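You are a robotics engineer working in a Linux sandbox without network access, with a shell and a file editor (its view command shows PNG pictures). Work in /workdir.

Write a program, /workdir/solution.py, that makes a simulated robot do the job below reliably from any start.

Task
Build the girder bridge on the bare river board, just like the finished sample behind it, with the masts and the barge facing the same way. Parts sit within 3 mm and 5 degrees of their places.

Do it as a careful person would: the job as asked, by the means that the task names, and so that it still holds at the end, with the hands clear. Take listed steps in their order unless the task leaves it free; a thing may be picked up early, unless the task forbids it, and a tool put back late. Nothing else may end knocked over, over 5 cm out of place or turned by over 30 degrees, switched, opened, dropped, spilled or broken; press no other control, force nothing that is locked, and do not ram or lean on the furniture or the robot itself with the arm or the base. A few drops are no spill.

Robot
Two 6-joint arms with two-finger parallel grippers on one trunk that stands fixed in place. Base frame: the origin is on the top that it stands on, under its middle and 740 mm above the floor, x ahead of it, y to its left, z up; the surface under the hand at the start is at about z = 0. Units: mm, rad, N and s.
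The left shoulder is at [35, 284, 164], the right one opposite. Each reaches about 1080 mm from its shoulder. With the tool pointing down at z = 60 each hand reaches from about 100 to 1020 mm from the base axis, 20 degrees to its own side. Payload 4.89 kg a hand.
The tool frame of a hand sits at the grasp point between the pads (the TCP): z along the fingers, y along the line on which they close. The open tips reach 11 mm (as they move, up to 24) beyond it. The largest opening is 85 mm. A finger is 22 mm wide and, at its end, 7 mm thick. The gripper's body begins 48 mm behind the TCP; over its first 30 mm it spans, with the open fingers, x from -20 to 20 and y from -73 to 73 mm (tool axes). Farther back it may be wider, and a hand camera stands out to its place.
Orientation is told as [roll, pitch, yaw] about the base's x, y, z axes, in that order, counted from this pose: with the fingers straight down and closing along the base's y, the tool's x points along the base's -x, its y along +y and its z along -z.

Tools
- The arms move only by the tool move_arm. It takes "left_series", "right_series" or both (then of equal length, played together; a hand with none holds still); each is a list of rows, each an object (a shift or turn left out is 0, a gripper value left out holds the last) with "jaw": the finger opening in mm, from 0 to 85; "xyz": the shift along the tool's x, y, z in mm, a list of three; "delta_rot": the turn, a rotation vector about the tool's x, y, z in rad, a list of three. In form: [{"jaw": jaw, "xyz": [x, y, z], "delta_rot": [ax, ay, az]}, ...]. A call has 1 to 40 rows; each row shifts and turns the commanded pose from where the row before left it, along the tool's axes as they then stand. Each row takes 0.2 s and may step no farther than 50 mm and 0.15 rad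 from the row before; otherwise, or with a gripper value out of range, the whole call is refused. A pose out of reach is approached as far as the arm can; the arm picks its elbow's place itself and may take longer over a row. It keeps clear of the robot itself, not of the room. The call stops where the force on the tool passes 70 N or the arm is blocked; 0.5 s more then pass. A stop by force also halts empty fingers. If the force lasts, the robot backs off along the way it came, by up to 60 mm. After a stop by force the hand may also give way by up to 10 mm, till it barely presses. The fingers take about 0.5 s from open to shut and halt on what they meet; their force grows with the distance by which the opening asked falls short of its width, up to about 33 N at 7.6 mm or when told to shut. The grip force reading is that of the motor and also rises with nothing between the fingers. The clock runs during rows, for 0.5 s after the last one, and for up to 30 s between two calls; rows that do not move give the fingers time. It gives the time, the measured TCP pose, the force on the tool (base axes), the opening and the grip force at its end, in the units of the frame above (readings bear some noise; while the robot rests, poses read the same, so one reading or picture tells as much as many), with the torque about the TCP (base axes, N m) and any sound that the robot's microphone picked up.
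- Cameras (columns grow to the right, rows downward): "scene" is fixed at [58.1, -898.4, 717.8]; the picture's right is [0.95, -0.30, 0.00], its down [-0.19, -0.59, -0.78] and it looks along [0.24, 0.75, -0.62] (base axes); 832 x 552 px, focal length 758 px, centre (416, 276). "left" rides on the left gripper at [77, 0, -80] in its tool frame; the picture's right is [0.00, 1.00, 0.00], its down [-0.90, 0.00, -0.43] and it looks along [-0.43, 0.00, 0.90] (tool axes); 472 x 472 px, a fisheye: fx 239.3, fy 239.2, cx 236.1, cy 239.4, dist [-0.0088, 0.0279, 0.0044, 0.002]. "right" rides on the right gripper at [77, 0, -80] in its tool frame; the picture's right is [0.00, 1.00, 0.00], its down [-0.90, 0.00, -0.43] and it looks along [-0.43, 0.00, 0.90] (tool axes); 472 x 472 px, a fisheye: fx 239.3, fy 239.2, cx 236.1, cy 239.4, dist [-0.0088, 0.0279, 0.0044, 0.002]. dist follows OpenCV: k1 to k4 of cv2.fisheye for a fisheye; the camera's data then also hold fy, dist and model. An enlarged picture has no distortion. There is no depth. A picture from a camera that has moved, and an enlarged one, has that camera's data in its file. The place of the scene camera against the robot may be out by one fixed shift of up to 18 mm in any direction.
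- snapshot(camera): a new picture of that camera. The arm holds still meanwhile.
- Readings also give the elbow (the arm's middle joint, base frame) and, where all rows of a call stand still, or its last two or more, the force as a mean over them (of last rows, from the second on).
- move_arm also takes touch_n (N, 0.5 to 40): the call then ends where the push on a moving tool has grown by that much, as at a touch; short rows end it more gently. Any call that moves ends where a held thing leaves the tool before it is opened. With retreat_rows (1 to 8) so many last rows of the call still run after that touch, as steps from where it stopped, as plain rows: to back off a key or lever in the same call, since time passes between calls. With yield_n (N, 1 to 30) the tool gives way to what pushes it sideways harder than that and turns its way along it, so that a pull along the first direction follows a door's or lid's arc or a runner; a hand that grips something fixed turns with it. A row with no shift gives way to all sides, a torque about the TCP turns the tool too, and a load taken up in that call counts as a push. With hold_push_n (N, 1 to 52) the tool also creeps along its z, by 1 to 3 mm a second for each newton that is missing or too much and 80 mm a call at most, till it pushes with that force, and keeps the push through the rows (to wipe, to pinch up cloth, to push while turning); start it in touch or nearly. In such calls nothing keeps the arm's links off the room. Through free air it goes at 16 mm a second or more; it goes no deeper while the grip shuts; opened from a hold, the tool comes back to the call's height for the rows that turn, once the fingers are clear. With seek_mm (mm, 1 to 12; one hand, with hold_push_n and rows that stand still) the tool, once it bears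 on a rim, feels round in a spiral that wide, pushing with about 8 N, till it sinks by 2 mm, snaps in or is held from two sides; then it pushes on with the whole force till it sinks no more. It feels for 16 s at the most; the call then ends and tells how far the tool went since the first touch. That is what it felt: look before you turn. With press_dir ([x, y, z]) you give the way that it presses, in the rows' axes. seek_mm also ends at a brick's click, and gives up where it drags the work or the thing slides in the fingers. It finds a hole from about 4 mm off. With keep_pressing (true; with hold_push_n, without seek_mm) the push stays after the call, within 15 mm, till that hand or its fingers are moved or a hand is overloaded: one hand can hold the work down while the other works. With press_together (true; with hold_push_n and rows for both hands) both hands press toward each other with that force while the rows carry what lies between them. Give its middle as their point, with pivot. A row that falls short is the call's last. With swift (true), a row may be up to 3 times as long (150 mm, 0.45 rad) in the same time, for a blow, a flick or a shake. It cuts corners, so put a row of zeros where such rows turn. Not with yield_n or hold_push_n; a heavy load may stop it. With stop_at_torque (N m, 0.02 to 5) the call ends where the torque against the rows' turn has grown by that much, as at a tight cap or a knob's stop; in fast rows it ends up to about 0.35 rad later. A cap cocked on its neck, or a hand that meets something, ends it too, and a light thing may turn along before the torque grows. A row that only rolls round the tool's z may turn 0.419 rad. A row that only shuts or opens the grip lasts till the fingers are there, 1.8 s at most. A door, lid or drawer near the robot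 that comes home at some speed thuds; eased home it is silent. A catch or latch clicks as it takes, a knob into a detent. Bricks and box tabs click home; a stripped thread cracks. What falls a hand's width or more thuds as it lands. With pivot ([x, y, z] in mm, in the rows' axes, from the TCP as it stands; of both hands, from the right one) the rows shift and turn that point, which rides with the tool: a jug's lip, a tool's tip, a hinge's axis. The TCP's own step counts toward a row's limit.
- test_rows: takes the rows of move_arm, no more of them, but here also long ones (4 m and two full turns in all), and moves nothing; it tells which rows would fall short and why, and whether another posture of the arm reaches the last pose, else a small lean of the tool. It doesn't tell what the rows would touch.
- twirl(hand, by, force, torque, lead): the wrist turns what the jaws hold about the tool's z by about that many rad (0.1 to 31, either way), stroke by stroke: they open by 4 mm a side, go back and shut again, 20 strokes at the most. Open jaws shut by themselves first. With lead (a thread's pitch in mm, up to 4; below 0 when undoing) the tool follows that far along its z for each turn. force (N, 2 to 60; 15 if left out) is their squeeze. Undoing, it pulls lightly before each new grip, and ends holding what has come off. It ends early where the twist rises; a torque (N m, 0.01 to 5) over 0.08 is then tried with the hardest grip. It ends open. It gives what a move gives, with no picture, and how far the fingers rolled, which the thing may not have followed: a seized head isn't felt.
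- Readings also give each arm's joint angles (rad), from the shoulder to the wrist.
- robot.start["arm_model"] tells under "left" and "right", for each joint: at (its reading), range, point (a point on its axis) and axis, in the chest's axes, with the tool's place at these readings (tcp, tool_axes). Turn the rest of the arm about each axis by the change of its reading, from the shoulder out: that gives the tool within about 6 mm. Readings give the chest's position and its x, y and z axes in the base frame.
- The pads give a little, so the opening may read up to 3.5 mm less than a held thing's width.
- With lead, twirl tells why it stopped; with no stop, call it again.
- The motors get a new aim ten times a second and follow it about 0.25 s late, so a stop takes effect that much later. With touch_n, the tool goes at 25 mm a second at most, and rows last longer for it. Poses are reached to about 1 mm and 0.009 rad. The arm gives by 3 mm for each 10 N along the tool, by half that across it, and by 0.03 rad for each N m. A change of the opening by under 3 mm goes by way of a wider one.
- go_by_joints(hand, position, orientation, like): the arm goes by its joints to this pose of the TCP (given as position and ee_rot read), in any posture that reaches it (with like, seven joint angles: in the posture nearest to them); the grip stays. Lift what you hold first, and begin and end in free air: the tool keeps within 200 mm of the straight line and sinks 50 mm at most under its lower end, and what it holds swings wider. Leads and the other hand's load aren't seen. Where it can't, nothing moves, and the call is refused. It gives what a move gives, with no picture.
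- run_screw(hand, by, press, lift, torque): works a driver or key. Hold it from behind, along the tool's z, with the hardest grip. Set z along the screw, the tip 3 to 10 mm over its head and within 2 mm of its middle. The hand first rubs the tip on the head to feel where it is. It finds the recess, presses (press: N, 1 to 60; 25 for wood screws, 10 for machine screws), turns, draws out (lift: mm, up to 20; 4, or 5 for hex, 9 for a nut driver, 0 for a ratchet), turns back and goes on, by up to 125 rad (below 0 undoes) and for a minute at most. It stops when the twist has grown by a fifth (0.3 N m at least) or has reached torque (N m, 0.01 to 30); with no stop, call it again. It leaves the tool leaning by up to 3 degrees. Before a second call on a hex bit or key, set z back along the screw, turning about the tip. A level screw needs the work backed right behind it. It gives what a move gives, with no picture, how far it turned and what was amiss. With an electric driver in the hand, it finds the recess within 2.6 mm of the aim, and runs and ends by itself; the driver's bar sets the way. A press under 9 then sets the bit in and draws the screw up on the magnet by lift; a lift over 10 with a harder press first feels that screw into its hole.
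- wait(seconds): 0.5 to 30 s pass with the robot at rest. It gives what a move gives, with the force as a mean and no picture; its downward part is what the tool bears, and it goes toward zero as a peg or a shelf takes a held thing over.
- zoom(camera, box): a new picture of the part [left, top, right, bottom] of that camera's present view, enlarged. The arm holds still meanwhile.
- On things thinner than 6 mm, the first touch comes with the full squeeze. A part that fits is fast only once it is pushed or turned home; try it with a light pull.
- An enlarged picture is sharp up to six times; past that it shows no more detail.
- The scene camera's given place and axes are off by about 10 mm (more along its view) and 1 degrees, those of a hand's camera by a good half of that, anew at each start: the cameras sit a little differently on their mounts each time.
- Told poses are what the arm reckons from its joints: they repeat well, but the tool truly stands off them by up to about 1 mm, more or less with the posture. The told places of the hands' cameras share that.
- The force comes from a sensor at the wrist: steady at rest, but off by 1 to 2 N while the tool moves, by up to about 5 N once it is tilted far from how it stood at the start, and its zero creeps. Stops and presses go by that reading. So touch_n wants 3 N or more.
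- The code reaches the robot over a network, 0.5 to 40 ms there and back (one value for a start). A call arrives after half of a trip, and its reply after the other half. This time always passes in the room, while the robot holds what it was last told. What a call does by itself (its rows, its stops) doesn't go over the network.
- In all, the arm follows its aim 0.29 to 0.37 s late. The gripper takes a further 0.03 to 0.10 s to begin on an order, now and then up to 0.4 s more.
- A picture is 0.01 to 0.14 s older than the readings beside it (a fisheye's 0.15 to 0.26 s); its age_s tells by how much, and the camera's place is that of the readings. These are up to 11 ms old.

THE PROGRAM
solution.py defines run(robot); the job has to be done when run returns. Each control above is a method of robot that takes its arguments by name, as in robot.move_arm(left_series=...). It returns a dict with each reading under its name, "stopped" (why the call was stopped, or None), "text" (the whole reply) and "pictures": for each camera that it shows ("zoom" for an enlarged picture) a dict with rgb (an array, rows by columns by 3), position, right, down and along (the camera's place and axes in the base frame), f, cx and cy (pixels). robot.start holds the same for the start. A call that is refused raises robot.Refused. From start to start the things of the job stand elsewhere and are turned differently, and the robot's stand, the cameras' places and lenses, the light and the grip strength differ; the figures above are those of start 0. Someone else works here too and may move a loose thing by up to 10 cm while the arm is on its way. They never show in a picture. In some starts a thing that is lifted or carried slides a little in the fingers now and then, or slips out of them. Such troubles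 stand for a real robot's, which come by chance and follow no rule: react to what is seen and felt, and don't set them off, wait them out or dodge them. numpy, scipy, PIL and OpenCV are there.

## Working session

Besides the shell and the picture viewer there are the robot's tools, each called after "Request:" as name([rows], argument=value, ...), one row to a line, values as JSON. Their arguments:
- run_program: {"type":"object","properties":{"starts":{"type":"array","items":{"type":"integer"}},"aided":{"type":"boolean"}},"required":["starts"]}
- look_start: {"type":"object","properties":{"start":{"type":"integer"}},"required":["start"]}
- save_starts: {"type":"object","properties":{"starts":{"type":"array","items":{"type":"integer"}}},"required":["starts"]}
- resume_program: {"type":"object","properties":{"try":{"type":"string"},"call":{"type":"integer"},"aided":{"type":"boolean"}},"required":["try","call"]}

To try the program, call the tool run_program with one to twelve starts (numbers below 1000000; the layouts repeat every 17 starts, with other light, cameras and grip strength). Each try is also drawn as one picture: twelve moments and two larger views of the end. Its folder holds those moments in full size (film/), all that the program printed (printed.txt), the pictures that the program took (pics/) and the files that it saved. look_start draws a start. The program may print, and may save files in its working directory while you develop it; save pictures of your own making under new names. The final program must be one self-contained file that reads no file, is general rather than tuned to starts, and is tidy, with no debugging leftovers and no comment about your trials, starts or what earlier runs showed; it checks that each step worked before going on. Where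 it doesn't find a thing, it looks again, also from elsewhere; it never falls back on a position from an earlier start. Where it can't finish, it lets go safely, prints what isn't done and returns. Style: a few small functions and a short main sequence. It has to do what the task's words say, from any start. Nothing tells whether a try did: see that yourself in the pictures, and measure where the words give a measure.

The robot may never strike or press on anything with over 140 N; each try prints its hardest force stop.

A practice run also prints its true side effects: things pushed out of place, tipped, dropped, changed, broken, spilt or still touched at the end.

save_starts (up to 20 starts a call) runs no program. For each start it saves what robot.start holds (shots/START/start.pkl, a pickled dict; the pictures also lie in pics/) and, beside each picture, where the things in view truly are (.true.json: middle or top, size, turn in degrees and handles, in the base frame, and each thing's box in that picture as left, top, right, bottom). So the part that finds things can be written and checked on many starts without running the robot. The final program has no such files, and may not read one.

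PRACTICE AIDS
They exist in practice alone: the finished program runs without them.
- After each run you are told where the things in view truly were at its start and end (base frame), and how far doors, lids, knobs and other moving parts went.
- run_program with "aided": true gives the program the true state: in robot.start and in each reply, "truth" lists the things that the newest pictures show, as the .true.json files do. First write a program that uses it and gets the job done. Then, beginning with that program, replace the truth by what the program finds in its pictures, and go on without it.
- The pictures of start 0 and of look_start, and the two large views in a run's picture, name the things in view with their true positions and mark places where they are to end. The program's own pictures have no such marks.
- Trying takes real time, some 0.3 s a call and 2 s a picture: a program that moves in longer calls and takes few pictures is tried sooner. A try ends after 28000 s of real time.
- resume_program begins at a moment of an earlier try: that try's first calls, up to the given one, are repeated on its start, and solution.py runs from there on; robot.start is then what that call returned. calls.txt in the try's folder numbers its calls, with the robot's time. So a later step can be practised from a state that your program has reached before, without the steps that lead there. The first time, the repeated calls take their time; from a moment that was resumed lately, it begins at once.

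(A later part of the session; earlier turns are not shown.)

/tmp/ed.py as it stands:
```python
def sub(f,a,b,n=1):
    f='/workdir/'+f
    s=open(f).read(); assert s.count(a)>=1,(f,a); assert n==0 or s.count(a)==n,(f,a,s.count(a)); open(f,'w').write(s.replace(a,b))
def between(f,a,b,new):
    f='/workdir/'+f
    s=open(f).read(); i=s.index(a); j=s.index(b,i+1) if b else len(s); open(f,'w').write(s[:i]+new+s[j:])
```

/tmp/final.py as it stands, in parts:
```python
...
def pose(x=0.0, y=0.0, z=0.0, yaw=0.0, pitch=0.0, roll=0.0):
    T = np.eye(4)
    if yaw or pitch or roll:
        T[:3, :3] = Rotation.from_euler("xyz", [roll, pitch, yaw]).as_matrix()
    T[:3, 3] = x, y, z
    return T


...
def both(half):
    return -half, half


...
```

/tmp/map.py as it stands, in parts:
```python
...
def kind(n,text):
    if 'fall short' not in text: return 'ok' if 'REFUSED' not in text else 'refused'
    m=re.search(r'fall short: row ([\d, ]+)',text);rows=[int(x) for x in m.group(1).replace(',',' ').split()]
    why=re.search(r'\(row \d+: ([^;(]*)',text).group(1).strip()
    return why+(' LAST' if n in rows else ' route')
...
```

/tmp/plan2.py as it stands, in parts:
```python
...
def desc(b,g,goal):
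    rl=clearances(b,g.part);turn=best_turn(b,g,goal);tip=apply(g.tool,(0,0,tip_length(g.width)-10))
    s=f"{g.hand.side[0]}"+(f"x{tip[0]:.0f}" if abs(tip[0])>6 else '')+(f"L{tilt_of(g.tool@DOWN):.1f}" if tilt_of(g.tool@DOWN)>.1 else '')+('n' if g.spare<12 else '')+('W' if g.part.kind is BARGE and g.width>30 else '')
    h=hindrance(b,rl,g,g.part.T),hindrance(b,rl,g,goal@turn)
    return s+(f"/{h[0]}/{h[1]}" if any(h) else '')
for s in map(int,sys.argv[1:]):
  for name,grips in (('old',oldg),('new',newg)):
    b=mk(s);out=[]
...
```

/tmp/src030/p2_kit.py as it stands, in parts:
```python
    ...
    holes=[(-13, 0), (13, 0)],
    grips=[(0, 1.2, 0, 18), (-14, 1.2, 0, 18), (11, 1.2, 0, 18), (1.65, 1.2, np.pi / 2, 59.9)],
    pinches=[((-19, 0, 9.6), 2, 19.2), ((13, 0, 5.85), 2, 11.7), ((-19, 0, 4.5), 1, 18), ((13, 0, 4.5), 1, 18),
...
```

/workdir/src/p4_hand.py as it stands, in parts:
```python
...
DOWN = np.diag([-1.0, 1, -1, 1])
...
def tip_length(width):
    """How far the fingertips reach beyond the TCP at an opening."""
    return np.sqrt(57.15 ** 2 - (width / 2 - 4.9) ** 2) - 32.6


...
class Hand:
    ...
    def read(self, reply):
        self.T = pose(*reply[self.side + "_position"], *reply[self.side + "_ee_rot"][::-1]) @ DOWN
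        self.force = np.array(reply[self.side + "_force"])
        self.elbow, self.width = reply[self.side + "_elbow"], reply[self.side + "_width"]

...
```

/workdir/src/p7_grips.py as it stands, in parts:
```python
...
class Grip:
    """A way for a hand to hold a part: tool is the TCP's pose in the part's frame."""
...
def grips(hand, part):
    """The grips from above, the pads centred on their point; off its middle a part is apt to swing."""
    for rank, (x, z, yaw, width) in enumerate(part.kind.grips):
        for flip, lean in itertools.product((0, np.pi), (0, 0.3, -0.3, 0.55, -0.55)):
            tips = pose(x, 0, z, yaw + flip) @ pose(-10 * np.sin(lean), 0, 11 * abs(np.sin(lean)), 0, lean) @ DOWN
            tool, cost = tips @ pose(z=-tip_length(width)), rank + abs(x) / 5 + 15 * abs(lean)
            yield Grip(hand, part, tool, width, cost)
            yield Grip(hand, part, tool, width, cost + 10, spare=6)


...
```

```bash
cd /workdir; export OMP_NUM_THREADS=1 OPENBLAS_NUM_THREADS=1
cat > /tmp/e2.py <<'EOF'
exec(open('/tmp/ed.py').read())
between('src/p7_grips.py','def grips(','def pinches','''def grips(hand, part):
    """The grips from above; held off its middle, a part is apt to swing."""
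    for rank, (x, z, yaw, width) in enumerate(part.kind.grips):
        for flip, lean in itertools.product((0, np.pi), (0, *both(0.3), *both(0.42), *both(0.55))):
            tips = pose(x, 0, z + 11 * abs(np.sin(lean)), yaw + flip, lean) @ DOWN
            tool, cost = tips @ pose(z=-tip_length(width)), rank + abs(x) / 5 + 15 * abs(lean)
            yield Grip(hand, part, tool, width, cost)
            yield Grip(hand, part, tool, width, cost + 10, spare=6)


''')
EOF
python /tmp/e2.py; sed -i "s/(('old',oldg),('new',newg))/(('new',newg),)/; s/L{tilt_of(g.tool@DOWN):.1f}/L{tilt_of(g.tool@DOWN):.2f}/" /tmp/plan2.py
(timeout 570 python /tmp/plan2.py 0 1 2 3 4 5 6 7 8 > /tmp/sA.txt 2>&1 & timeout 570 python /tmp/plan2.py 9 10 11 12 13 14 15 16 > /tmp/sB.txt 2>&1; wait); cat /tmp/sA.txt /tmp/sB.txt
```

```text
0 new bar:lx-14/0/3 dec:l/3/0 bra:r/3/0 | late barge None None None None
1 new bar:l/0/3 dec:lx-22/3/0 | late barge rL0.55W/0/12 None lL0.55W/0/12 rL0.55W/0/12
2 new bar:l/0/3 | late barge lL0.55W/0/12 None lL0.55W/0/12 lL0.55W/0/12
3 new bar:r/12/3 | late barge rL0.55W/0/12 None lL0.55W/0/12 rL0.55W/0/12
4 new abu:r/0/3 bar:r/0/3 dec:r/3/0 | late barge rL0.55W/0/12 None rL0.55W/0/12 rL0.55W/0/12
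5 new bar:r/3/3 dec:rL0.30/12/0 | late barge rL0.55W/0/12 None lL0.55W/0/12 rL0.55W/0/12
6 new bar:rL0.30/0/3 dec:r/3/0 | late barge None None None None
7 new bar:l/12/3 dec:lL0.30/3/0 gir:rx20 | late barge lL0.55W/0/12 None lL0.55W/0/12 lL0.55W/0/12
8 new pie:l/3/0 bar:r/3/3 gir:r/3/0 | late barge lL0.55W/0/12 None lL0.55W/0/12 lL0.55W/0/12
9 new bar:l/0/3 | late barge lL0.55W/0/12 None lL0.55W/0/12 lL0.55W/0/12
10 new bar:lL0.30W dec:l/12/0 gir:rx-20 | late barge rL0.55W/0/12 None None rL0.55W/0/12
11 new pie:l/3/0 bar:l/0/3 dec:lL0.30/3/0 bra:lL0.30 | late barge lL0.55W/0/12 None lL0.55W/0/12 lL0.55W/0/12
12 new bar:l/0/3 dec:l/12/0 | late barge lL0.55W/0/12 None lL0.55W/0/12 lL0.55W/0/12
13 new bar:r/3/3 dec:r/12/0 gir:rL0.30 | late barge lL0.55W/0/12 None lL0.55W/0/12 lL0.55W/0/12
14 new abu:lL0.30 bar:l/0/3 bra:rL0.30 | late barge None None None None
15 new abu:lL0.30 bar:lL0.30/3/3 | late barge rL0.55W/0/12 None lL0.55W/0/12 rL0.55W/0/12
16 new bar:r/0/3 | late barge lL0.55W/0/12 None lL0.55W/0/12 lL0.55W/0/12
```

```bash
cd /workdir; export OMP_NUM_THREADS=1 OPENBLAS_NUM_THREADS=1
cat > /tmp/e3.py <<'EOF'
exec(open('/tmp/ed.py').read())
sub('src/p7_grips.py','(0, *both(0.3), *both(0.42), *both(0.55))','(0, 0.3, -0.3, 0.55, -0.55)')
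sub('src/p2_kit.py','(1.65, 1.2, np.pi / 2, 59.9)','(1.65, 0.7, np.pi / 2, 59.9)')
EOF
python /tmp/e3.py
(timeout 570 python /tmp/plan2.py 1 6 10 13 > /tmp/sA.txt 2>&1; timeout 200 python /tmp/loc2.py O 030_start92:92 030_start92:104 030_start92:245 030_start92:223 030_start92:872 030_start95:306 >> /tmp/sA.txt 2>&1 ) & timeout 500 python /tmp/loc.py 030_start86 030_start79 030_start100 > /tmp/sB.txt 2>&1; wait; cat /tmp/sA.txt /tmp/sB.txt; cat dev/final.sh; cat dev/drops.py; cat /tmp/modes.py
```

```text
1 new bar:l/0/3 dec:lx-22/3/0 | late barge rL0.55W/0/12 None lL0.55W/0/12 rL0.55W/0/12
6 new bar:rL0.30/0/3 dec:r/3/0 | late barge None None None None
10 new bar:lL0.30W dec:l/12/0 gir:rx-20 | late barge rL0.55W/0/12 None None rL0.55W/0/12
13 new bar:r/3/3 dec:r/12/0 gir:rL0.30 | late barge lL0.55W/0/12 None lL0.55W/0/12 lL0.55W/0/12
O start92 92 6 OLD (476.3,17.8,105.8,76.6 up [-0.01  1.    0.04]) 0.50 NEW (372.3,99.8,12.9,-17.9) 0.87 97 14s rough4  0.3579106 12 0.17
O start92 104 6 OLD (487.5,84.5,104.0,-179.4 up [ 1.    0.04 -0.01]) 0.47 NEW (372.4,100.5,13.2,-17.8) 0.81 76 18s rough2  0.44999552 8 0.81
O start92 223 6 OLD (523.8,188.2,136.6,-179.1 up [ 1.    0.02 -0.05]) 0.63 NEW (353.5,213.9,88.1,-88.0 up [-0.05  0.06 -1.  ]) 0.51 -0 18s rough6  0.053021986 12 0.49
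O start92 245 6 OLD (567.5,21.9,52.2,-48.7 up [-0.02 -1.   -0.06]) 0.53 NEW (518.6,115.6,65.1,-91.3 up [-0.22 -0.15 -0.96]) 0.51 -0 14s rough2  0.31546962 12 0.48
O start92 872 6 OLD (513.1,110.9,112.5,-174.9 up [ 0.06  1.   -0.01]) 0.74 NEW (515.4,104.5,80.8,-91.3 up [ 0.94 -0.05  0.33]) 0.55 -0 12s rough2  0.26252314 12 0.46
O start95 306 6 OLD (274.4,164.0,12.3,57.2) 0.77 NEW (274.7,163.9,12.1,56.9 up [ 0.02 -0.05  1.  ]) 0.76 52 13s rough2  0.57770944 8 0.76
start86 139 6 girder OLD (367.5,283.9,-0.3,92.5) 0.81 NEW (367.5,283.9,-0.3,92.5) 0.81 272 29s rough2
start86 169 6 girder OLD (235.9,-267.9,0.0,-97.5) 0.85 NEW (235.9,-267.9,0.0,-97.5) 0.85 353 30s rough2
start86 193 6 girder OLD (209.5,120.5,-0.1,-90.0) 0.88 NEW (209.5,120.5,-0.1,-90.0) 0.88 382 34s rough2
start86 252 6 mast OLD (492.2,216.7,0.2,4.7) 0.84 NEW (492.2,216.7,0.2,4.7) 0.84 84 40s rough6
start86 272 6 mast OLD (483.3,242.4,0.0,-18.1) 0.86 NEW (483.3,242.4,0.0,-18.2) 0.86 85 50s rough6
start79 108 6 deck OLD (404.9,-30.6,0.2,94.5) 0.98 NEW (404.9,-30.6,0.2,94.5) 0.98 1048 21s rough2
start100 91 6 barge OLD (564.7,-50.0,0.5,-102.5) 0.83 NEW (564.7,-50.0,0.5,-102.5) 0.83 94 13s rough2
start100 141 6 girder OLD (240.7,76.2,0.0,-87.2) 0.85 NEW (240.7,76.2,0.0,-87.2) 0.85 348 25s rough2
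start100 209 6 brace OLD (463.4,-138.5,0.2,88.7) 0.92 NEW (463.4,-138.5,0.1,88.7) 0.92 327 13s rough2
#!/bin/bash
# final build: no notes, no hooks
cd /workdir
cat src/p*.py | grep -vE '^\s*(note\(|checkpoint\(bench\)|surveyed = bool\(_RESUME\))' > ${1:-solution.py}
python - "${1:-solution.py}" <<'PY'
import ast, sys, re
src = open(sys.argv[1]).read()
src = re.sub(r'\n+(# -{20,})', r'\n\n\n\1', src)
open(sys.argv[1], 'w').write(src)
tree = ast.parse(src)
for i, line in enumerate(src.split('\n'), 1):
    if len(line) > 120: print('long', i, len(line))
names = [n.id for n in ast.walk(tree) if isinstance(n, ast.Name) and isinstance(n.ctx, ast.Load)] + [n.attr for n in ast.walk(tree) if isinstance(n, ast.Attribute) and isinstance(n.ctx, ast.Load)]
for n in ast.walk(tree):
    if isinstance(n, (ast.FunctionDef, ast.ClassDef)) and n.name not in names and not n.name.startswith('__'): print('unused', n.name)
    if isinstance(n, ast.Name) and isinstance(n.ctx, ast.Store) and n.id not in names and n.id != '_': print('unused name', n.id, n.lineno)
    if isinstance(n, ast.FunctionDef):
        loads = {m.id for m in ast.walk(n) if isinstance(m, ast.Name) and isinstance(m.ctx, ast.Load)}
        for m in ast.walk(n):
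            if isinstance(m, ast.Name) and isinstance(m.ctx, ast.Store) and m.id not in loads and m.id != '_': print('unused local', n.name, m.id)
        for a in n.args.args:
            if a.arg not in loads and a.arg != 'self': print('unused arg', n.name, a.arg)
print(len(src.split('\n')), 'lines')
PY

# ---- dev: forced drops
import zlib as _zl
_X = dict(mode=None, left=4)
MOST_SETBACKS, _LIMIT = 8, 4200
_run = run
class _Over(BaseException): pass
def run(robot):
    _X['rng'] = rng = np.random.default_rng(_zl.crc32(robot.start['pictures']['left']['rgb'].tobytes()))
    _X['mode'] = _MODES[int(rng.integers(len(_MODES)))]
    _X['kinds'] = [_KINDS[n] for n in [*rng.choice(['girder', 'girder', 'barge', 'brace', 'deck', 'pier', 'abutment'], 5, replace=False), 'brace', 'mast', 'mast']]
    note('MODE', _X['mode'], [k.name for k in _X['kinds']]); print('MODE', _X['mode'])
    try: _run(robot)
    except _Over: print('dev time limit')
_move = Hand.move
def _dropping_move(self, *poses, step=45, **options):
    if _tm.time() - _T0 > _LIMIT: raise _Over()
    rng, names = _X['rng'], [_sys._getframe(i).f_code.co_name for i in range(1, 6)]
    if _X['mode'] == 'drop' and self.load and step == 16 and names[-2:] == ['carry', 'put'] and _X['left'] and rng.random() < {'pier': .1, 'abutment': .1, 'deck': .2, 'barge': .2, 'girder': .25}.get(self.load.kind.name, .45):
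        _X['left'] -= 1
        rows = self.rows(poses, step); n = max(int(len(rows) - rng.uniform(1, 17)), 2)
        rows = rows[:n + 3] + [{"xyz": [0, 0, 0]}] * 2; rows[n] = {**rows[n], 'jaw': min(self.width + 16, 85.)}
        for first in range(0, len(rows), 40):
            self.read(self.robot.move_arm(**{self.side + "_series": rows[first:first + 40]}))
        note('FORCED DROP', self.load.kind.name, show(self.T @ self.held))
        self.set_jaw(0); _B[0].setbacks -= 1
        return 'forced drop'
    return _move(self, *poses, step=step, **options)
Hand.move = _dropping_move
_advance = advance
def advance(bench):
    if _X['mode'] != 'tip': return _advance(bench)
    gather(bench)
    if any(not standing(p) for p in bench.loose): return _advance(bench)
    checkpoint(bench)
    if not _X['kinds']: return True
    rng, kind = _X['rng'], _X['kinds'].pop()
    parts = [p for p in bench.loose if p.kind is kind]
    grip = parts and any_grip(bench, parts[rng.integers(len(parts))])
    if not grip: return False
    pick(bench, grip); hand = grip.hand
    relief = Relief(bench.bodies(), 60); spots = [s for s in bench.spots(30) if relief.rise(s[None]) < 1]
    for _ in range(3000):
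        T = pose(*spots[rng.integers(len(spots))], rng.uniform(-3.2, 3.2), rng.uniform(1.0, 1.9 if kind in (BRACE, DECK, BARGE) else 1.3)) @ pose(yaw=rng.uniform(-3.2, 3.2)) @ pose(*-kind.shape.middle) @ grip.tool
        cloud = hand.outline(T); T[2, 3] += Relief.rise(relief, cloud) + 12
        if apply(T @ hand.held, kind.shape.mids)[:, 2].min() < 75 and hand.reaches(T) and bench.travel(hand, T): break
    note('FORCED TIP', kind.name, show(hand.T @ hand.held))
    hand.set_jaw(85); hand.go(hand.T @ pose(z=-50), step=10); hand.set_jaw(0); bench.setbacks -= 1
    raise Trouble('forced tip')
_MODES = ['drop', 'drop', 'drop', 'tip']
```

```bash
cd /workdir; cp solution.py /tmp/solution030_dev.py; dev/final.sh; cp -r src /tmp/src031; grep -n -E "note\(|checkpoint|_RESUME|show\(|dd\(|open\(|pickle|truth" solution.py; grep -n "#" solution.py; python -c "import solution" && rm -rf __pycache__; diff -r /tmp/src030 src | head -150; df -h /workdir | tail -1
```

```text
unused local guesses score
unused local guesses score
1904 lines
89:    return [np.add(end, sign * side) for end in (a, b) for sign in (-1, 1)]
574:    low, high = np.subtract(centre[:2], reach), np.add(centre[:2], reach)
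651:        eye, coarse = view.T[:3, 3], np.indices(np.add(view.rgb.shape[:2], 3) // 4)
785:        self.base = np.add(robot.start["chest position"], robot.start["arm_model"][side]["point"][0])
21:# ---------------------------------------------------------------- poses
67:# ---------------------------------------------------------------- shapes
192:# ---------------------------------------------------------------- the kit
324:# ---------------------------------------------------------------- measuring by edges
544:# ---------------------------------------------------------------- finding by colour
638:# ---------------------------------------------------------------- finding a part that has fallen
737:# ---------------------------------------------------------------- the hands
949:# ---------------------------------------------------------------- the bench
1136:# ---------------------------------------------------------------- getting to know the table
1312:# ---------------------------------------------------------------- choosing a grip
1522:# ---------------------------------------------------------------- picking up
1622:# ---------------------------------------------------------------- setting down
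1753:# ---------------------------------------------------------------- building
1828:# ---------------------------------------------------------------- the job
diff -r /tmp/src030/p2_kit.py src/p2_kit.py
92c92
<     grips=[(0, 1.2, 0, 18), (-14, 1.2, 0, 18), (11, 1.2, 0, 18), (1.65, 1.2, np.pi / 2, 59.9)],
---
>     grips=[(0, 1.2, 0, 18), (-14, 1.2, 0, 18), (11, 1.2, 0, 18), (1.65, 0.7, np.pi / 2, 59.9)],
diff -r /tmp/src030/p3_fit.py src/p3_fit.py
165a166,169
>     def beats(self, match):
>         """Whether the match is better than this, and rests on enough edges not to be mere chance."""
>         return self.match > match and self.evidence > 8
> 
diff -r /tmp/src030/p3b_find.py src/p3b_find.py
93c93
<     return best.T if best and best.match > GOOD_MATCH else None
---
>     return best.T if best and best.beats(GOOD_MATCH) else None
diff -r /tmp/src030/p3c_fallen.py src/p3c_fallen.py
9c9,12
<     """For each cell of a block of space, how surely the views show something new of these hues in it."""
---
>     """For each cell of a block of space, how surely the views show something new of these hues in it.
> 
>     A pixel tells nothing where a known thing has the first of the hues, or the one that the pixel shows.
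>     """
17d19
<         free = ndimage.minimum_filter(np.where(np.isin(paint, hues), 0, reach).reshape(coarse.shape[1:]), 3)
21c23,27
<         seen = np.linalg.norm(cells[inside] - eye, axis=1) < free[rows // 4, columns // 4] + 6
---
>         ranges, seen = np.linalg.norm(cells[inside] - eye, axis=1), True
>         for hue in hues:
>             free = ndimage.minimum_filter(np.where(paint == hue, 0, reach).reshape(coarse.shape[1:]), 3)
>             concerned = hue == hues[0] or view.tinted([hue])[rows, columns]
>             seen &= ~(concerned & (ranges > free[rows // 4, columns // 4] + 6))
79c85
<         if len(poses) and not any(found.match > FAIR_MATCH for found in fits):
---
>         if len(poses) and not any(found.beats(FAIR_MATCH) for found in fits):
diff -r /tmp/src030/p6_survey.py src/p6_survey.py
156c156
<     while spots and not any(found.match > FAIR_MATCH for found in fits):
---
>     while spots and not any(found.beats(FAIR_MATCH) for found in fits):
162c162
<     if best_of(fits).match > GOOD_MATCH:
---
>     if best_of(fits).beats(GOOD_MATCH):
diff -r /tmp/src030/p7_grips.py src/p7_grips.py
52c52
<     """The grips from above."""
---
>     """The grips from above; held off its middle, a part is apt to swing."""
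56,57c56,58
<             for spare, cost in ((12, 0), (6, 10)):
<                 yield Grip(hand, part, tips @ pose(z=-tip_length(width)), width, rank + 15 * abs(lean) + cost, spare)
---
>             tool, cost = tips @ pose(z=-tip_length(width)), rank + abs(x) / 5 + 15 * abs(lean)
>             yield Grip(hand, part, tool, width, cost)
>             yield Grip(hand, part, tool, width, cost + 10, spare=6)
diff -r /tmp/src030/p8_job.py src/p8_job.py
94c94,95
<     starts = [view.tool @ pose(z=slid) @ hand.held for slid in np.arange(0, hand.clearance - 4, 6)]
---
>     downhill = view.tool @ pose(pitch=np.arctan2(-view.tool[2, 0], -view.tool[2, 2]))
>     starts = [pose(*slid * downhill[:3, 2]) @ view.tool @ hand.held for slid in np.arange(0, hand.clearance - 4, 6)]
98,99c99,100
<         rough = [fit(shape, start, [view], others, play, view.tool).T for start in starts]
<         found = best_of(fit(shape, start, [view], others, play / 3, view.tool) for start in rough)
---
>         rough = [fit(shape, start, [view], others, play, downhill).T for start in starts]
>         found = best_of(fit(shape, start, [view], others, play / 3, downhill) for start in rough)
114,115c115,117
<     """Bring the load to just above a goal, allowing for how it has slid on the way."""
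<     if not bench.travel(hand, pose(z=hand.clearance + 8) @ goal @ inv(hand.held)):
---
>     """Bring the load above a goal and see how it lies; gives the angle by which it has swung on the way."""
>     held = hand.held
>     if not bench.travel(hand, pose(z=hand.clearance + 8) @ goal @ inv(held)):
117c119,123
<     measure_load(bench, hand, hand.look(corners(Part(hand.load.kind, hand.T @ hand.held), 20)))
---
>     measure_load(bench, hand, hand.look(corners(Part(hand.load.kind, hand.T @ held), 20)))
>     return gap(held, hand.held)[1]
> 
> 
> def hover(hand, goal):
213a220
>     hover(hand, goal)
278c285,287
<     carry(bench, hand, goal @ turn)
---
>     if carry(bench, hand, goal @ turn) > 0.1:
>         raise Trouble(f"the {place.kind.name} has swung in the fingers")
>     hover(hand, goal @ turn)
diff -r /tmp/src030/p9_main.py src/p9_main.py
5c5
< MOST_STEPS, MOST_SETBACKS = 60, 16
---
> MOST_STEPS, MOST_SETBACKS = 80, 20
/dev/vda        252G  7.0G   75G   9% /
```

Request:
run_program(starts=[102,104,106,107,108,109,112,113,114,115,116,117])

```text
start 102: the program ran to its end; ended at 1600 s after 885 calls; force stops 0; side effects: none; picture: runs/031_start102/film.png
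truly, at the start (base frame, mm): stone pier middle [489.0, -89.0, 26.0], turned 169.0 degrees; red barge middle [484.0, -284.0, 10.0], turned 97.0 degrees; stone abutment middle [416.0, -344.0, 31.0], turned 125.0 degrees; track deck middle [404.0, -212.0, 9.0], turned -78.0 degrees; green top brace middle [523.0, -478.0, 5.0], turned 129.0 degrees; catenary mast middle [469.0, 11.0, 43.0], turned -46.0 degrees; green side girder middle [159.0, -267.0, 35.0], turned -91.0 degrees; green side girder middle [316.0, -384.0, 35.0], turned 84.0 degrees; stone abutment middle [388.0, 296.0, 31.0], turned -8.0 degrees; track deck middle [398.0, 122.0, 9.0], turned -91.0 degrees; green top brace middle [96.0, 121.0, 5.0], turned -37.0 degrees; catenary mast middle [504.0, 101.0, 43.0], turned 1.0 degrees; green side girder middle [267.0, 251.0, 35.0], turned -99.0 degrees; green side girder middle [322.0, 271.0, 35.0], turned 91.0 degrees
truly, at the end (base frame, mm): stone pier middle [285.0, -50.0, 38.0], turned 90.0 degrees; red barge middle [231.0, 15.0, 22.0], turned 90.0 degrees; stone abutment middle [285.0, -210.0, 43.0], turned -90.0 degrees; track deck middle [285.0, -125.0, 65.0], turned -90.0 degrees; green top brace middle [285.0, -125.0, 133.0], turned 90.0 degrees; catenary mast middle [274.0, 120.0, 109.0], turned 90.0 degrees; green side girder middle [255.0, 26.0, 101.0], turned -90.0 degrees; green side girder middle [254.0, -125.0, 101.0], turned -90.0 degrees; stone abutment middle [285.0, 110.0, 43.0], turned 90.0 degrees; track deck middle [285.0, 26.0, 65.0], turned -90.0 degrees; green top brace middle [285.0, 25.0, 133.0], turned -90.0 degrees; catenary mast middle [297.0, -220.0, 109.0], turned -90.0 degrees; green side girder middle [315.0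, -126.0, 101.0], turned 90.0 degrees; green side girder middle [316.0, 26.0, 101.0], turned 90.0 degrees
Setback: the right arm stopped: stopped in row 8 (right hand): the held thing left the tool; the commanded pose is now the measured one.
The bridge is built.

start 104: the program ran to its end; ended at 1835 s after 972 calls; force stops 0; side effects: none; picture: runs/031_start104/film.png
truly, at the start (base frame, mm): stone pier middle [165.0, 41.0, 26.0], turned 128.0 degrees; red barge middle [482.0, -189.0, 10.0], turned -67.0 degrees; stone abutment middle [464.0, -27.0, 31.0], turned -6.0 degrees; track deck middle [525.0, -328.0, 9.0], turned -34.0 degrees; green top brace middle [118.0, -176.0, 5.0], turned 54.0 degrees; catenary mast middle [551.0, 108.0, 43.0], turned -78.0 degrees; green side girder middle [308.0, -289.0, 35.0], turned -105.0 degrees; green side girder middle [385.0, -317.0, 35.0], turned -72.0 degrees; stone abutment middle [448.0, 79.0, 31.0], turned -143.0 degrees; track deck middle [587.0, 283.0, 9.0], turned -17.0 degrees; green top brace middle [404.0, 452.0, 5.0], turned -87.0 degrees; catenary mast middle [437.0, 272.0, 43.0], turned -137.0 degrees; green side girder middle [183.0, 301.0, 35.0], turned -130.0 degrees; green side girder middle [304.0, 294.0, 35.0], turned 94.0 degrees; river board middle [329.0, 0.0, 10.0], turned -90.0 degrees
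truly, at the end (base frame, mm): stone pier middle [335.0, 0.0, 38.0], turned 90.0 degrees; red barge middle [281.0, 65.0, 22.0], turned 90.0 degrees; stone abutment middle [335.0, -160.0, 43.0], turned -90.0 degrees; track deck middle [335.0, -75.0, 65.0], turned -90.0 degrees; green top brace middle [335.0, -75.0, 133.0], turned 90.0 degrees; catenary mast middle [323.0, 170.0, 109.0], turned 90.0 degrees; green side girder middle [366.0, -75.0, 101.0], turned 90.0 degrees; green side girder middle [305.0, -76.0, 101.0], turned -90.0 degrees; stone abutment middle [335.0, 160.0, 43.0], turned 90.0 degrees; track deck middle [336.0, 76.0, 65.0], turned -90.0 degrees; green top brace middle [336.0, 76.0, 133.0], turned -90.0 degrees; catenary mast middle [347.0, -170.0, 109.0], turned -90.0 degrees; green side girder middle [306.0, 76.0, 101.0], turned -90.0 degrees; green side girder middle [366.0, 76.0, 101.0], turned 90.0 degrees
Setback: the deck is no longer there.
Setback: the left arm stopped: stopped in row 14 (left hand): the held thing left the tool; the commanded pose is now the measured one.
The bridge is built.

start 106: the program ran to its end; ended at 1432 s after 824 calls; force stops 0; side effects: none; picture: runs/031_start106/film.png
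truly, at the start (base frame, mm): stone pier middle [452.0, -354.0, 26.0], turned -166.0 degrees; red barge middle [544.0, -238.0, 10.0], turned -51.0 degrees; stone abutment middle [579.0, -322.0, 31.0], turned -25.0 degrees; track deck middle [450.0, -190.0, 9.0], turned -79.0 degrees; green top brace middle [481.0, -523.0, 5.0], turned -1.0 degrees; catenary mast middle [514.0, 17.0, 43.0], turned -83.0 degrees; green side girder middle [310.0, -452.0, 35.0], turned -83.0 degrees; green side girder middle [391.0, -392.0, 35.0], turned 100.0 degrees; stone abutment middle [491.0, -64.0, 31.0], turned -100.0 degrees; track deck middle [593.0, 223.0, 9.0], turned -12.0 degrees; green top brace middle [460.0, 338.0, 5.0], turned -143.0 degrees; catenary mast middle [486.0, 69.0, 43.0], turned -153.0 degrees; green side girder middle [229.0, 152.0, 35.0], turned 80.0 degrees; green side girder middle [337.0, 190.0, 35.0], turned 91.0 degrees; river board middle [329.0, -100.0, 10.0], turned -90.0 degrees; black headlamp middle [456.0, 427.0, 10.0], turned 160.0 degrees
truly, at the end (base frame, mm): stone pier middle [335.0, -100.0, 38.0], turned -90.0 degrees; red barge middle [281.0, -36.0, 22.0], turned 90.0 degrees; stone abutment middle [335.0, 60.0, 43.0], turned 90.0 degrees; track deck middle [336.0, -24.0, 65.0], turned -90.0 degrees; green top brace middle [336.0, -176.0, 133.0], turned -90.0 degrees; catenary mast middle [346.0, -269.0, 109.0], turned -90.0 degrees; green side girder middle [366.0, -175.0, 101.0], turned 90.0 degrees; green side girder middle [305.0, -176.0, 101.0], turned -90.0 degrees; stone abutment middle [335.0, -260.0, 43.0], turned -90.0 degrees; track deck middle [335.0, -175.0, 65.0], turned -90.0 degrees; green top brace middle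 [336.0, -24.0, 133.0], turned -90.0 degrees; catenary mast middle [323.0, 70.0, 109.0], turned 90.0 degrees; green side girder middle [305.0, -24.0, 101.0], turned -90.0 degrees; green side girder middle [366.0, -24.0, 101.0], turned 90.0 degrees
The bridge is built.

start 107: the program ran to its end; ended at 1580 s after 869 calls; force stops 0; side effects: none; picture: runs/031_start107/film.png
truly, at the start (base frame, mm): stone pier middle [550.0, -207.0, 26.0], turned -119.0 degrees; red barge middle [529.0, -100.0, 10.0], turned -96.0 degrees; stone abutment middle [521.0, -411.0, 31.0], turned 84.0 degrees; track deck middle [459.0, -80.0, 9.0], turned -99.0 degrees; green top brace middle [408.0, -476.0, 5.0], turned -1.0 degrees; catenary mast middle [528.0, 88.0, 43.0], turned 84.0 degrees; green side girder middle [243.0, -303.0, 35.0], turned -104.0 degrees; green side girder middle [401.0, -278.0, 35.0], turned -109.0 degrees; stone abutment middle [649.0, 265.0, 31.0], turned -42.0 degrees; track deck middle [440.0, 150.0, 9.0], turned -92.0 degrees; green top brace middle [477.0, 409.0, 5.0], turned 107.0 degrees; catenary mast middle [521.0, 208.0, 43.0], turned -150.0 degrees; green side girder middle [209.0, 250.0, 35.0], turned -119.0 degrees; green side girder middle [339.0, 322.0, 35.0], turned 90.0 degrees; river board middle [329.0, 0.0, 10.0], turned -90.0 degrees
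truly, at the end (base frame, mm): stone pier middle [331.0, 0.0, 38.0], turned -89.0 degrees; red barge middle [276.0, 64.0, 22.0], turned 90.0 degrees; stone abutment middle [334.0, -159.0, 43.0], turned -89.0 degrees; track deck middle [332.0, -75.0, 65.0], turned -89.0 degrees; green top brace middle [332.0, -75.0, 133.0], turned -89.0 degrees; catenary mast middle [316.0, 170.0, 109.0], turned 91.0 degrees; green side girder middle [360.0, 76.0, 101.0], turned 91.0 degrees; green side girder middle [302.0, -75.0, 101.0], turned -89.0 degrees; stone abutment middle [328.0, 160.0, 43.0], turned 91.0 degrees; track deck middle [330.0, 76.0, 65.0], turned -89.0 degrees; green top brace middle [330.0, 76.0, 133.0], turned 91.0 degrees; catenary mast middle [346.0, -169.0, 109.0], turned -89.0 degrees; green side girder middle [300.0, 76.0, 101.0], turned -89.0 degrees; green side girder middle [363.0, -74.0, 101.0], turned 91.0 degrees
Setback: the barge does not sit in its place.
The bridge is built.

start 108: the program ran to its end; ended at 1377 s after 769 calls; force stops 0; side effects: none; picture: runs/031_start108/film.png
truly, at the start (base frame, mm): stone pier middle [507.0, -169.0, 26.0], turned -13.0 degrees; red barge middle [483.0, -679.0, 10.0], turned -156.0 degrees; stone abutment middle [141.0, -899.0, 31.0], turned 25.0 degrees; track deck middle [173.0, -722.0, 9.0], turned 76.0 degrees; green top brace middle [596.0, -836.0, 5.0], turned -70.0 degrees; catenary mast middle [557.0, -434.0, 43.0], turned 178.0 degrees; green side girder middle [288.0, -804.0, 35.0], turned -102.0 degrees; green side girder middle [413.0, -826.0, 35.0], turned 76.0 degrees; stone abutment middle [172.0, -210.0, 31.0], turned 103.0 degrees; track deck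 middle [471.0, -433.0, 9.0], turned -76.0 degrees; green top brace middle [470.0, -76.0, 5.0], turned -4.0 degrees; catenary mast middle [477.0, -300.0, 43.0], turned -142.0 degrees; green side girder middle [250.0, -206.0, 35.0], turned 100.0 degrees; green side girder middle [396.0, -198.0, 35.0], turned 77.0 degrees; black headlamp middle [396.0, 35.0, 10.0], turned -160.0 degrees; black headlamp middle [456.0, 27.0, 10.0], turned 160.0 degrees
truly, at the end (base frame, mm): stone pier middle [335.0, -500.0, 38.0], turned -90.0 degrees; red barge middle [281.0, -436.0, 22.0], turned 90.0 degrees; stone abutment middle [336.0, -660.0, 43.0], turned -90.0 degrees; track deck middle [335.0, -576.0, 65.0], turned 90.0 degrees; green top brace middle [336.0, -576.0, 133.0], turned -90.0 degrees; catenary mast middle [348.0, -670.0, 109.0], turned -90.0 degrees; green side girder middle [305.0, -576.0, 101.0], turned -90.0 degrees; green side girder middle [366.0, -576.0, 101.0], turned 90.0 degrees; stone abutment middle [335.0, -340.0, 43.0], turned 90.0 degrees; track deck middle [336.0, -425.0, 65.0], turned -90.0 degrees; green top brace middle [336.0, -426.0, 133.0], turned -90.0 degrees; catenary mast middle [324.0, -330.0, 109.0], turned 90.0 degrees; green side girder middle [306.0, -425.0, 101.0], turned -90.0 degrees; green side girder middle [366.0, -425.0, 101.0], turned 90.0 degrees
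The bridge is built.

start 109: the program ran to its end; ended at 2467 s after 1234 calls; force stops 0; side effects: none; picture: runs/031_start109/film.png
truly, at the start (base frame, mm): stone pier middle [464.0, 335.0, 26.0], turned 47.0 degrees; red barge middle [456.0, -59.0, 10.0], turned -91.0 degrees; stone abutment middle [373.0, -214.0, 31.0], turned 1.0 degrees; track deck middle [345.0, -71.0, 9.0], turned -83.0 degrees; green top brace middle [462.0, -322.0, 5.0], turned 65.0 degrees; catenary mast middle [355.0, 229.0, 43.0], turned -8.0 degrees; green side girder middle [159.0, -269.0, 35.0], turned -73.0 degrees; green side girder middle [274.0, -286.0, 35.0], turned 74.0 degrees; stone abutment middle [371.0, 330.0, 31.0], turned -53.0 degrees; track deck middle [377.0, 100.0, 9.0], turned -94.0 degrees; green top brace middle [401.0, 492.0, 5.0], turned 145.0 degrees; catenary mast middle [403.0, 207.0, 43.0], turned -98.0 degrees; green side girder middle [79.0, 259.0, 35.0], turned -35.0 degrees; green side girder middle [232.0, 337.0, 35.0], turned 101.0 degrees; black headlamp middle [356.0, 577.0, 10.0], turned 160.0 degrees; black headlamp middle [296.0, 585.0, 10.0], turned -160.0 degrees
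truly, at the end (base frame, mm): stone pier middle [235.0, 50.0, 38.0], turned 90.0 degrees; red barge middle [181.0, 114.0, 22.0], turned 90.0 degrees; stone abutment middle [235.0, -110.0, 43.0], turned -90.0 degrees; track deck middle [236.0, 125.0, 65.0], turned -90.0 degrees; green top brace middle [236.0, -27.0, 133.0], turned 90.0 degrees; catenary mast middle [224.0, 220.0, 109.0], turned 89.0 degrees; green side girder middle [265.0, -26.0, 101.0], turned 90.0 degrees; green side girder middle [205.0, -26.0, 101.0], turned -90.0 degrees; stone abutment middle [235.0, 210.0, 43.0], turned 90.0 degrees; track deck middle [235.0, -26.0, 65.0], turned -90.0 degrees; green top brace middle [236.0, 124.0, 133.0], turned 90.0 degrees; catenary mast middle [246.0, -121.0, 109.0], turned -90.0 degrees; green side girder middle [206.0, 125.0, 101.0], turned -90.0 degrees; green side girder middle [266.0, 125.0, 101.0], turned 90.0 degrees
Setback: the right arm stopped: stopped in row 19 (right hand): the held thing left the tool; the commanded pose is now the measured one.
Setback: the girder has left the fingers or meets nothing.
Setback: the girder has left the fingers or meets nothing.
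Setback: the girder does not sit in its place.
Setback: the left arm stopped: stopped in row 34 (left hand): the held thing left the tool; the commanded pose is now the measured one.
The bridge is built.

start 112: the program ran to its end; ended at 2166 s after 1182 calls; force stops 0; side effects: none; picture: runs/031_start112/film.png
truly, at the start (base frame, mm): stone pier middle [189.0, 90.0, 26.0], turned 92.0 degrees; red barge middle [508.0, 3.0, 10.0], turned -98.0 degrees; stone abutment middle [485.0, -202.0, 31.0], turned -73.0 degrees; track deck middle [441.0, -70.0, 9.0], turned -96.0 degrees; green top brace middle [477.0, -342.0, 5.0], turned 152.0 degrees; catenary mast middle [441.0, 155.0, 43.0], turned -57.0 degrees; green side girder middle [240.0, -242.0, 35.0], turned -127.0 degrees; green side girder middle [336.0, -186.0, 35.0], turned 86.0 degrees; stone abutment middle [167.0, 160.0, 31.0], turned -130.0 degrees; track deck middle [546.0, 408.0, 9.0], turned 24.0 degrees; green top brace middle [314.0, 506.0, 5.0], turned 87.0 degrees; catenary mast middle [438.0, 209.0, 43.0], turned 70.0 degrees; green side girder middle [189.0, 376.0, 35.0], turned -120.0 degrees; green side girder middle [401.0, 384.0, 35.0], turned 77.0 degrees; black headlamp middle [456.0, 627.0, 10.0], turned 160.0 degrees; black headlamp middle [396.0, 635.0, 10.0], turned -160.0 degrees
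truly, at the end (base frame, mm): stone pier middle [335.0, 100.0, 38.0], turned 90.0 degrees; red barge middle [281.0, 165.0, 22.0], turned 90.0 degrees; stone abutment middle [335.0, -60.0, 43.0], turned -90.0 degrees; track deck middle [336.0, 175.0, 65.0], turned -90.0 degrees; green top brace middle [335.0, 25.0, 133.0], turned 90.0 degrees; catenary mast middle [347.0, -70.0, 109.0], turned -91.0 degrees; green side girder middle [305.0, 25.0, 101.0], turned -90.0 degrees; green side girder middle [366.0, 25.0, 101.0], turned 90.0 degrees; stone abutment middle [335.0, 260.0, 43.0], turned 90.0 degrees; track deck middle [335.0, 25.0, 65.0], turned 90.0 degrees; green top brace middle [336.0, 176.0, 133.0], turned 90.0 degrees; catenary mast middle [324.0, 270.0, 109.0], turned 90.0 degrees; green side girder middle [306.0, 175.0, 101.0], turned -90.0 degrees; green side girder middle [366.0, 175.0, 101.0], turned 90.0 degrees
Setback: the deck is no longer there.
Setback: the right hand does not get to the girder.
Setback: the left hand does not get to the girder.
Setback: the left arm stopped: stopped in row 21 (left hand): the held thing left the tool; the commanded pose is now the measured one.
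The bridge is built.

start 113: the program ran to its end; ended at 1695 s after 876 calls; force stops 0; side effects: none; picture: runs/031_start113/film.png
truly, at the start (base frame, mm): stone pier middle [520.0, -172.0, 26.0], turned 1.0 degrees; red barge middle [474.0, -42.0, 10.0], turned -49.0 degrees; stone abutment middle [415.0, -195.0, 31.0], turned -95.0 degrees; track deck middle [396.0, -76.0, 9.0], turned -85.0 degrees; green top brace middle [134.0, -220.0, 5.0], turned 108.0 degrees; catenary mast middle [410.0, 278.0, 43.0], turned 154.0 degrees; green side girder middle [231.0, -292.0, 35.0], turned -95.0 degrees; green side girder middle [311.0, -242.0, 35.0], turned 93.0 degrees; stone abutment middle [479.0, 313.0, 31.0], turned -17.0 degrees; track deck middle [406.0, 113.0, 9.0], turned 73.0 degrees; green top brace middle [77.0, 238.0, 5.0], turned -57.0 degrees; catenary mast middle [447.0, 228.0, 43.0], turned -91.0 degrees; green side girder middle [248.0, 332.0, 35.0], turned -99.0 degrees; green side girder middle [333.0, 399.0, 35.0], turned 108.0 degrees
truly, at the end (base frame, mm): stone pier middle [284.0, 50.0, 38.0], turned 90.0 degrees; red barge middle [230.0, 114.0, 22.0], turned 90.0 degrees; stone abutment middle [284.0, -110.0, 43.0], turned -90.0 degrees; track deck middle [284.0, 125.0, 65.0], turned -90.0 degrees; green top brace middle [284.0, -25.0, 133.0], turned 90.0 degrees; catenary mast middle [296.0, -120.0, 109.0], turned -90.0 degrees; green side girder middle [253.0, 125.0, 101.0], turned -90.0 degrees; green side girder middle [254.0, -25.0, 101.0], turned -90.0 degrees; stone abutment middle [283.0, 210.0, 43.0], turned 90.0 degrees; track deck middle [283.0, -25.0, 65.0], turned 90.0 degrees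; green top brace middle [284.0, 124.0, 133.0], turned -90.0 degrees; catenary mast middle [272.0, 220.0, 109.0], turned 90.0 degrees; green side girder middle [314.0, -26.0, 101.0], turned 90.0 degrees; green side girder middle [314.0, 125.0, 101.0], turned 90.0 degrees
Setback: the brace is no longer there.
The bridge is built.

start 114: the program ran to its end; ended at 1715 s after 906 calls; force stops 0; side effects: none; picture: runs/031_start114/film.png
truly, at the start (base frame, mm): stone pier middle [465.0, 251.0, 26.0], turned 157.0 degrees; red barge middle [542.0, -158.0, 10.0], turned -36.0 degrees; stone abutment middle [481.0, -2.0, 31.0], turned 172.0 degrees; track deck middle [443.0, -128.0, 9.0], turned -94.0 degrees; green top brace middle [546.0, -274.0, 5.0], turned -53.0 degrees; catenary mast middle [549.0, 90.0, 43.0], turned -54.0 degrees; green side girder middle [199.0, -230.0, 35.0], turned 63.0 degrees; green side girder middle [397.0, -298.0, 35.0], turned 129.0 degrees; stone abutment middle [562.0, 287.0, 31.0], turned 25.0 degrees; track deck middle [455.0, 125.0, 9.0], turned -92.0 degrees; green top brace middle [551.0, 415.0, 5.0], turned 13.0 degrees; catenary mast middle [538.0, 196.0, 43.0], turned -96.0 degrees; green side girder middle [253.0, 296.0, 35.0], turned -130.0 degrees; green side girder middle [385.0, 327.0, 35.0], turned 71.0 degrees; black headlamp middle [456.0, 527.0, 10.0], turned 160.0 degrees; black headlamp middle [396.0, 535.0, 10.0], turned -160.0 degrees
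truly, at the end (base frame, mm): stone pier middle [335.0, 0.0, 38.0], turned 90.0 degrees; red barge middle [281.0, 64.0, 22.0], turned 90.0 degrees; stone abutment middle [335.0, -160.0, 43.0], turned -90.0 degrees; track deck middle [336.0, 76.0, 65.0], turned -90.0 degrees; green top brace middle [335.0, -76.0, 133.0], turned -90.0 degrees; catenary mast middle [324.0, 170.0, 109.0], turned 89.0 degrees; green side girder middle [304.0, -76.0, 101.0], turned -90.0 degrees; green side girder middle [365.0, -76.0, 101.0], turned 90.0 degrees; stone abutment middle [335.0, 160.0, 43.0], turned 90.0 degrees; track deck middle [335.0, -76.0, 65.0], turned -90.0 degrees; green top brace middle [336.0, 75.0, 133.0], turned 90.0 degrees; catenary mast middle [346.0, -170.0, 109.0], turned -91.0 degrees; green side girder middle [305.0, 76.0, 101.0], turned -90.0 degrees; green side girder middle [366.0, 75.0, 101.0], turned 90.0 degrees
Setback: the girder has left the fingers or meets nothing.
The bridge is built.

start 115: the program ran to its end; ended at 1479 s after 815 calls; force stops 0; side effects: none; picture: runs/031_start115/film.png
truly, at the start (base frame, mm): stone pier middle [537.0, -165.0, 26.0], turned -103.0 degrees; red barge middle [550.0, -257.0, 10.0], turned -105.0 degrees; stone abutment middle [446.0, -410.0, 31.0], turned -170.0 degrees; track deck middle [443.0, -254.0, 9.0], turned -88.0 degrees; green top brace middle [539.0, -417.0, 5.0], turned 78.0 degrees; catenary mast middle [553.0, -72.0, 43.0], turned -62.0 degrees; green side girder middle [278.0, -413.0, 35.0], turned -64.0 degrees; green side girder middle [374.0, -396.0, 35.0], turned 80.0 degrees; stone abutment middle [525.0, 168.0, 31.0], turned 15.0 degrees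; track deck middle [457.0, 4.0, 9.0], turned -86.0 degrees; green top brace middle [514.0, 348.0, 5.0], turned -26.0 degrees; catenary mast middle [455.0, 188.0, 43.0], turned -119.0 degrees; green side girder middle [198.0, 197.0, 35.0], turned -87.0 degrees; green side girder middle [297.0, 202.0, 35.0], turned 106.0 degrees; river board middle [329.0, -100.0, 10.0], turned -90.0 degrees
truly, at the end (base frame, mm): stone pier middle [335.0, -100.0, 38.0], turned -90.0 degrees; red barge middle [281.0, -36.0, 22.0], turned 90.0 degrees; stone abutment middle [335.0, -260.0, 43.0], turned -90.0 degrees; track deck middle [336.0, -25.0, 65.0], turned -90.0 degrees; green top brace middle [336.0, -176.0, 133.0], turned 90.0 degrees; catenary mast middle [347.0, -270.0, 109.0], turned -90.0 degrees; green side girder middle [306.0, -25.0, 101.0], turned -90.0 degrees; green side girder middle [305.0, -175.0, 101.0], turned -90.0 degrees; stone abutment middle [335.0, 60.0, 43.0], turned 90.0 degrees; track deck middle [335.0, -175.0, 65.0], turned -90.0 degrees; green top brace middle [336.0, -25.0, 133.0], turned -90.0 degrees; catenary mast middle [323.0, 70.0, 109.0], turned 90.0 degrees; green side girder middle [366.0, -25.0, 101.0], turned 90.0 degrees; green side girder middle [365.0, -176.0, 101.0], turned 90.0 degrees
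The bridge is built.

start 116: the program ran to its end; ended at 1396 s after 804 calls; force stops 0; side effects: none; picture: runs/031_start116/film.png
truly, at the start (base frame, mm): stone pier middle [350.0, 149.0, 26.0], turned -7.0 degrees; red barge middle [442.0, -151.0, 10.0], turned -27.0 degrees; stone abutment middle [367.0, -57.0, 31.0], turned 64.0 degrees; track deck middle [449.0, -256.0, 9.0], turned -18.0 degrees; green top brace middle [310.0, -458.0, 5.0], turned 90.0 degrees; catenary mast middle [372.0, 29.0, 43.0], turned -84.0 degrees; green side girder middle [181.0, -310.0, 35.0], turned -84.0 degrees; green side girder middle [266.0, -307.0, 35.0], turned 63.0 degrees; stone abutment middle [252.0, 449.0, 31.0], turned 134.0 degrees; track deck middle [416.0, 267.0, 9.0], turned 4.0 degrees; green top brace middle [373.0, 384.0, 5.0], turned -121.0 degrees; catenary mast middle [411.0, 122.0, 43.0], turned -12.0 degrees; green side girder middle [98.0, 238.0, 35.0], turned -111.0 degrees; green side girder middle [280.0, 309.0, 35.0], turned 91.0 degrees; black headlamp middle [355.0, 527.0, 10.0], turned 160.0 degrees
truly, at the end (base frame, mm): stone pier middle [235.0, 1.0, 38.0], turned -90.0 degrees; red barge middle [181.0, 65.0, 22.0], turned 90.0 degrees; stone abutment middle [235.0, -159.0, 43.0], turned -90.0 degrees; track deck middle [236.0, -74.0, 65.0], turned -90.0 degrees; green top brace middle [236.0, 76.0, 133.0], turned 90.0 degrees; catenary mast middle [247.0, -169.0, 109.0], turned -90.0 degrees; green side girder middle [206.0, 76.0, 101.0], turned -90.0 degrees; green side girder middle [266.0, 77.0, 101.0], turned 90.0 degrees; stone abutment middle [235.0, 161.0, 43.0], turned 90.0 degrees; track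 deck middle [236.0, 76.0, 65.0], turned 90.0 degrees; green top brace middle [235.0, -74.0, 133.0], turned -90.0 degrees; catenary mast middle [223.0, 171.0, 109.0], turned 90.0 degrees; green side girder middle [205.0, -74.0, 101.0], turned -90.0 degrees; green side girder middle [266.0, -74.0, 101.0], turned 90.0 degrees
The bridge is built.

start 117: the program ran to its end; ended at 2120 s after 1137 calls; force stops 0; side effects: none; picture: runs/031_start117/film.png
truly, at the start (base frame, mm): stone pier middle [537.0, -16.0, 26.0], turned -12.0 degrees; red barge middle [553.0, -111.0, 10.0], turned -99.0 degrees; stone abutment middle [134.0, -212.0, 31.0], turned -102.0 degrees; track deck middle [467.0, -114.0, 9.0], turned -92.0 degrees; green top brace middle [647.0, -288.0, 5.0], turned -91.0 degrees; catenary mast middle [535.0, 135.0, 43.0], turned -38.0 degrees; green side girder middle [290.0, -342.0, 35.0], turned -61.0 degrees; green side girder middle [418.0, -288.0, 35.0], turned 122.0 degrees; stone abutment middle [292.0, 447.0, 31.0], turned 132.0 degrees; track deck middle [508.0, 341.0, 9.0], turned 111.0 degrees; green top brace middle [189.0, 290.0, 5.0], turned -8.0 degrees; catenary mast middle [485.0, 79.0, 43.0], turned -160.0 degrees; green side girder middle [304.0, 285.0, 35.0], turned -75.0 degrees; green side girder middle [383.0, 333.0, 35.0], turned 104.0 degrees; river board middle [329.0, 0.0, 10.0], turned -90.0 degrees; black headlamp middle [456.0, 527.0, 10.0], turned 160.0 degrees
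truly, at the end (base frame, mm): stone pier middle [335.0, 1.0, 38.0], turned -90.0 degrees; red barge middle [281.0, 65.0, 22.0], turned 90.0 degrees; stone abutment middle [336.0, -159.0, 43.0], turned -90.0 degrees; track deck middle [336.0, -74.0, 65.0], turned -90.0 degrees; green top brace middle [336.0, 76.0, 133.0], turned -90.0 degrees; catenary mast middle [324.0, 170.0, 109.0], turned 90.0 degrees; green side girder middle [305.0, 76.0, 101.0], turned -90.0 degrees; green side girder middle [366.0, -74.0, 101.0], turned 91.0 degrees; stone abutment middle [335.0, 161.0, 43.0], turned 90.0 degrees; track deck middle [335.0, 76.0, 65.0], turned 90.0 degrees; green top brace middle [336.0, -75.0, 133.0], turned -90.0 degrees; catenary mast middle [348.0, -169.0, 109.0], turned -90.0 degrees; green side girder middle [305.0, -75.0, 101.0], turned -90.0 degrees; green side girder middle [365.0, 76.0, 101.0], turned 90.0 degrees
Setback: the abutment is no longer there.
Setback: the left arm stopped: stopped in row 30 (left hand): the held thing left the tool; the commanded pose is now the measured one.
Setback: the right arm stopped: stopped in row 29 (right hand): the held thing left the tool; the commanded pose is now the measured one.
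Setback: the right arm stopped: stopped in row 9 (right hand): the held thing left the tool; the commanded pose is now the measured one.
The bridge is built.
```

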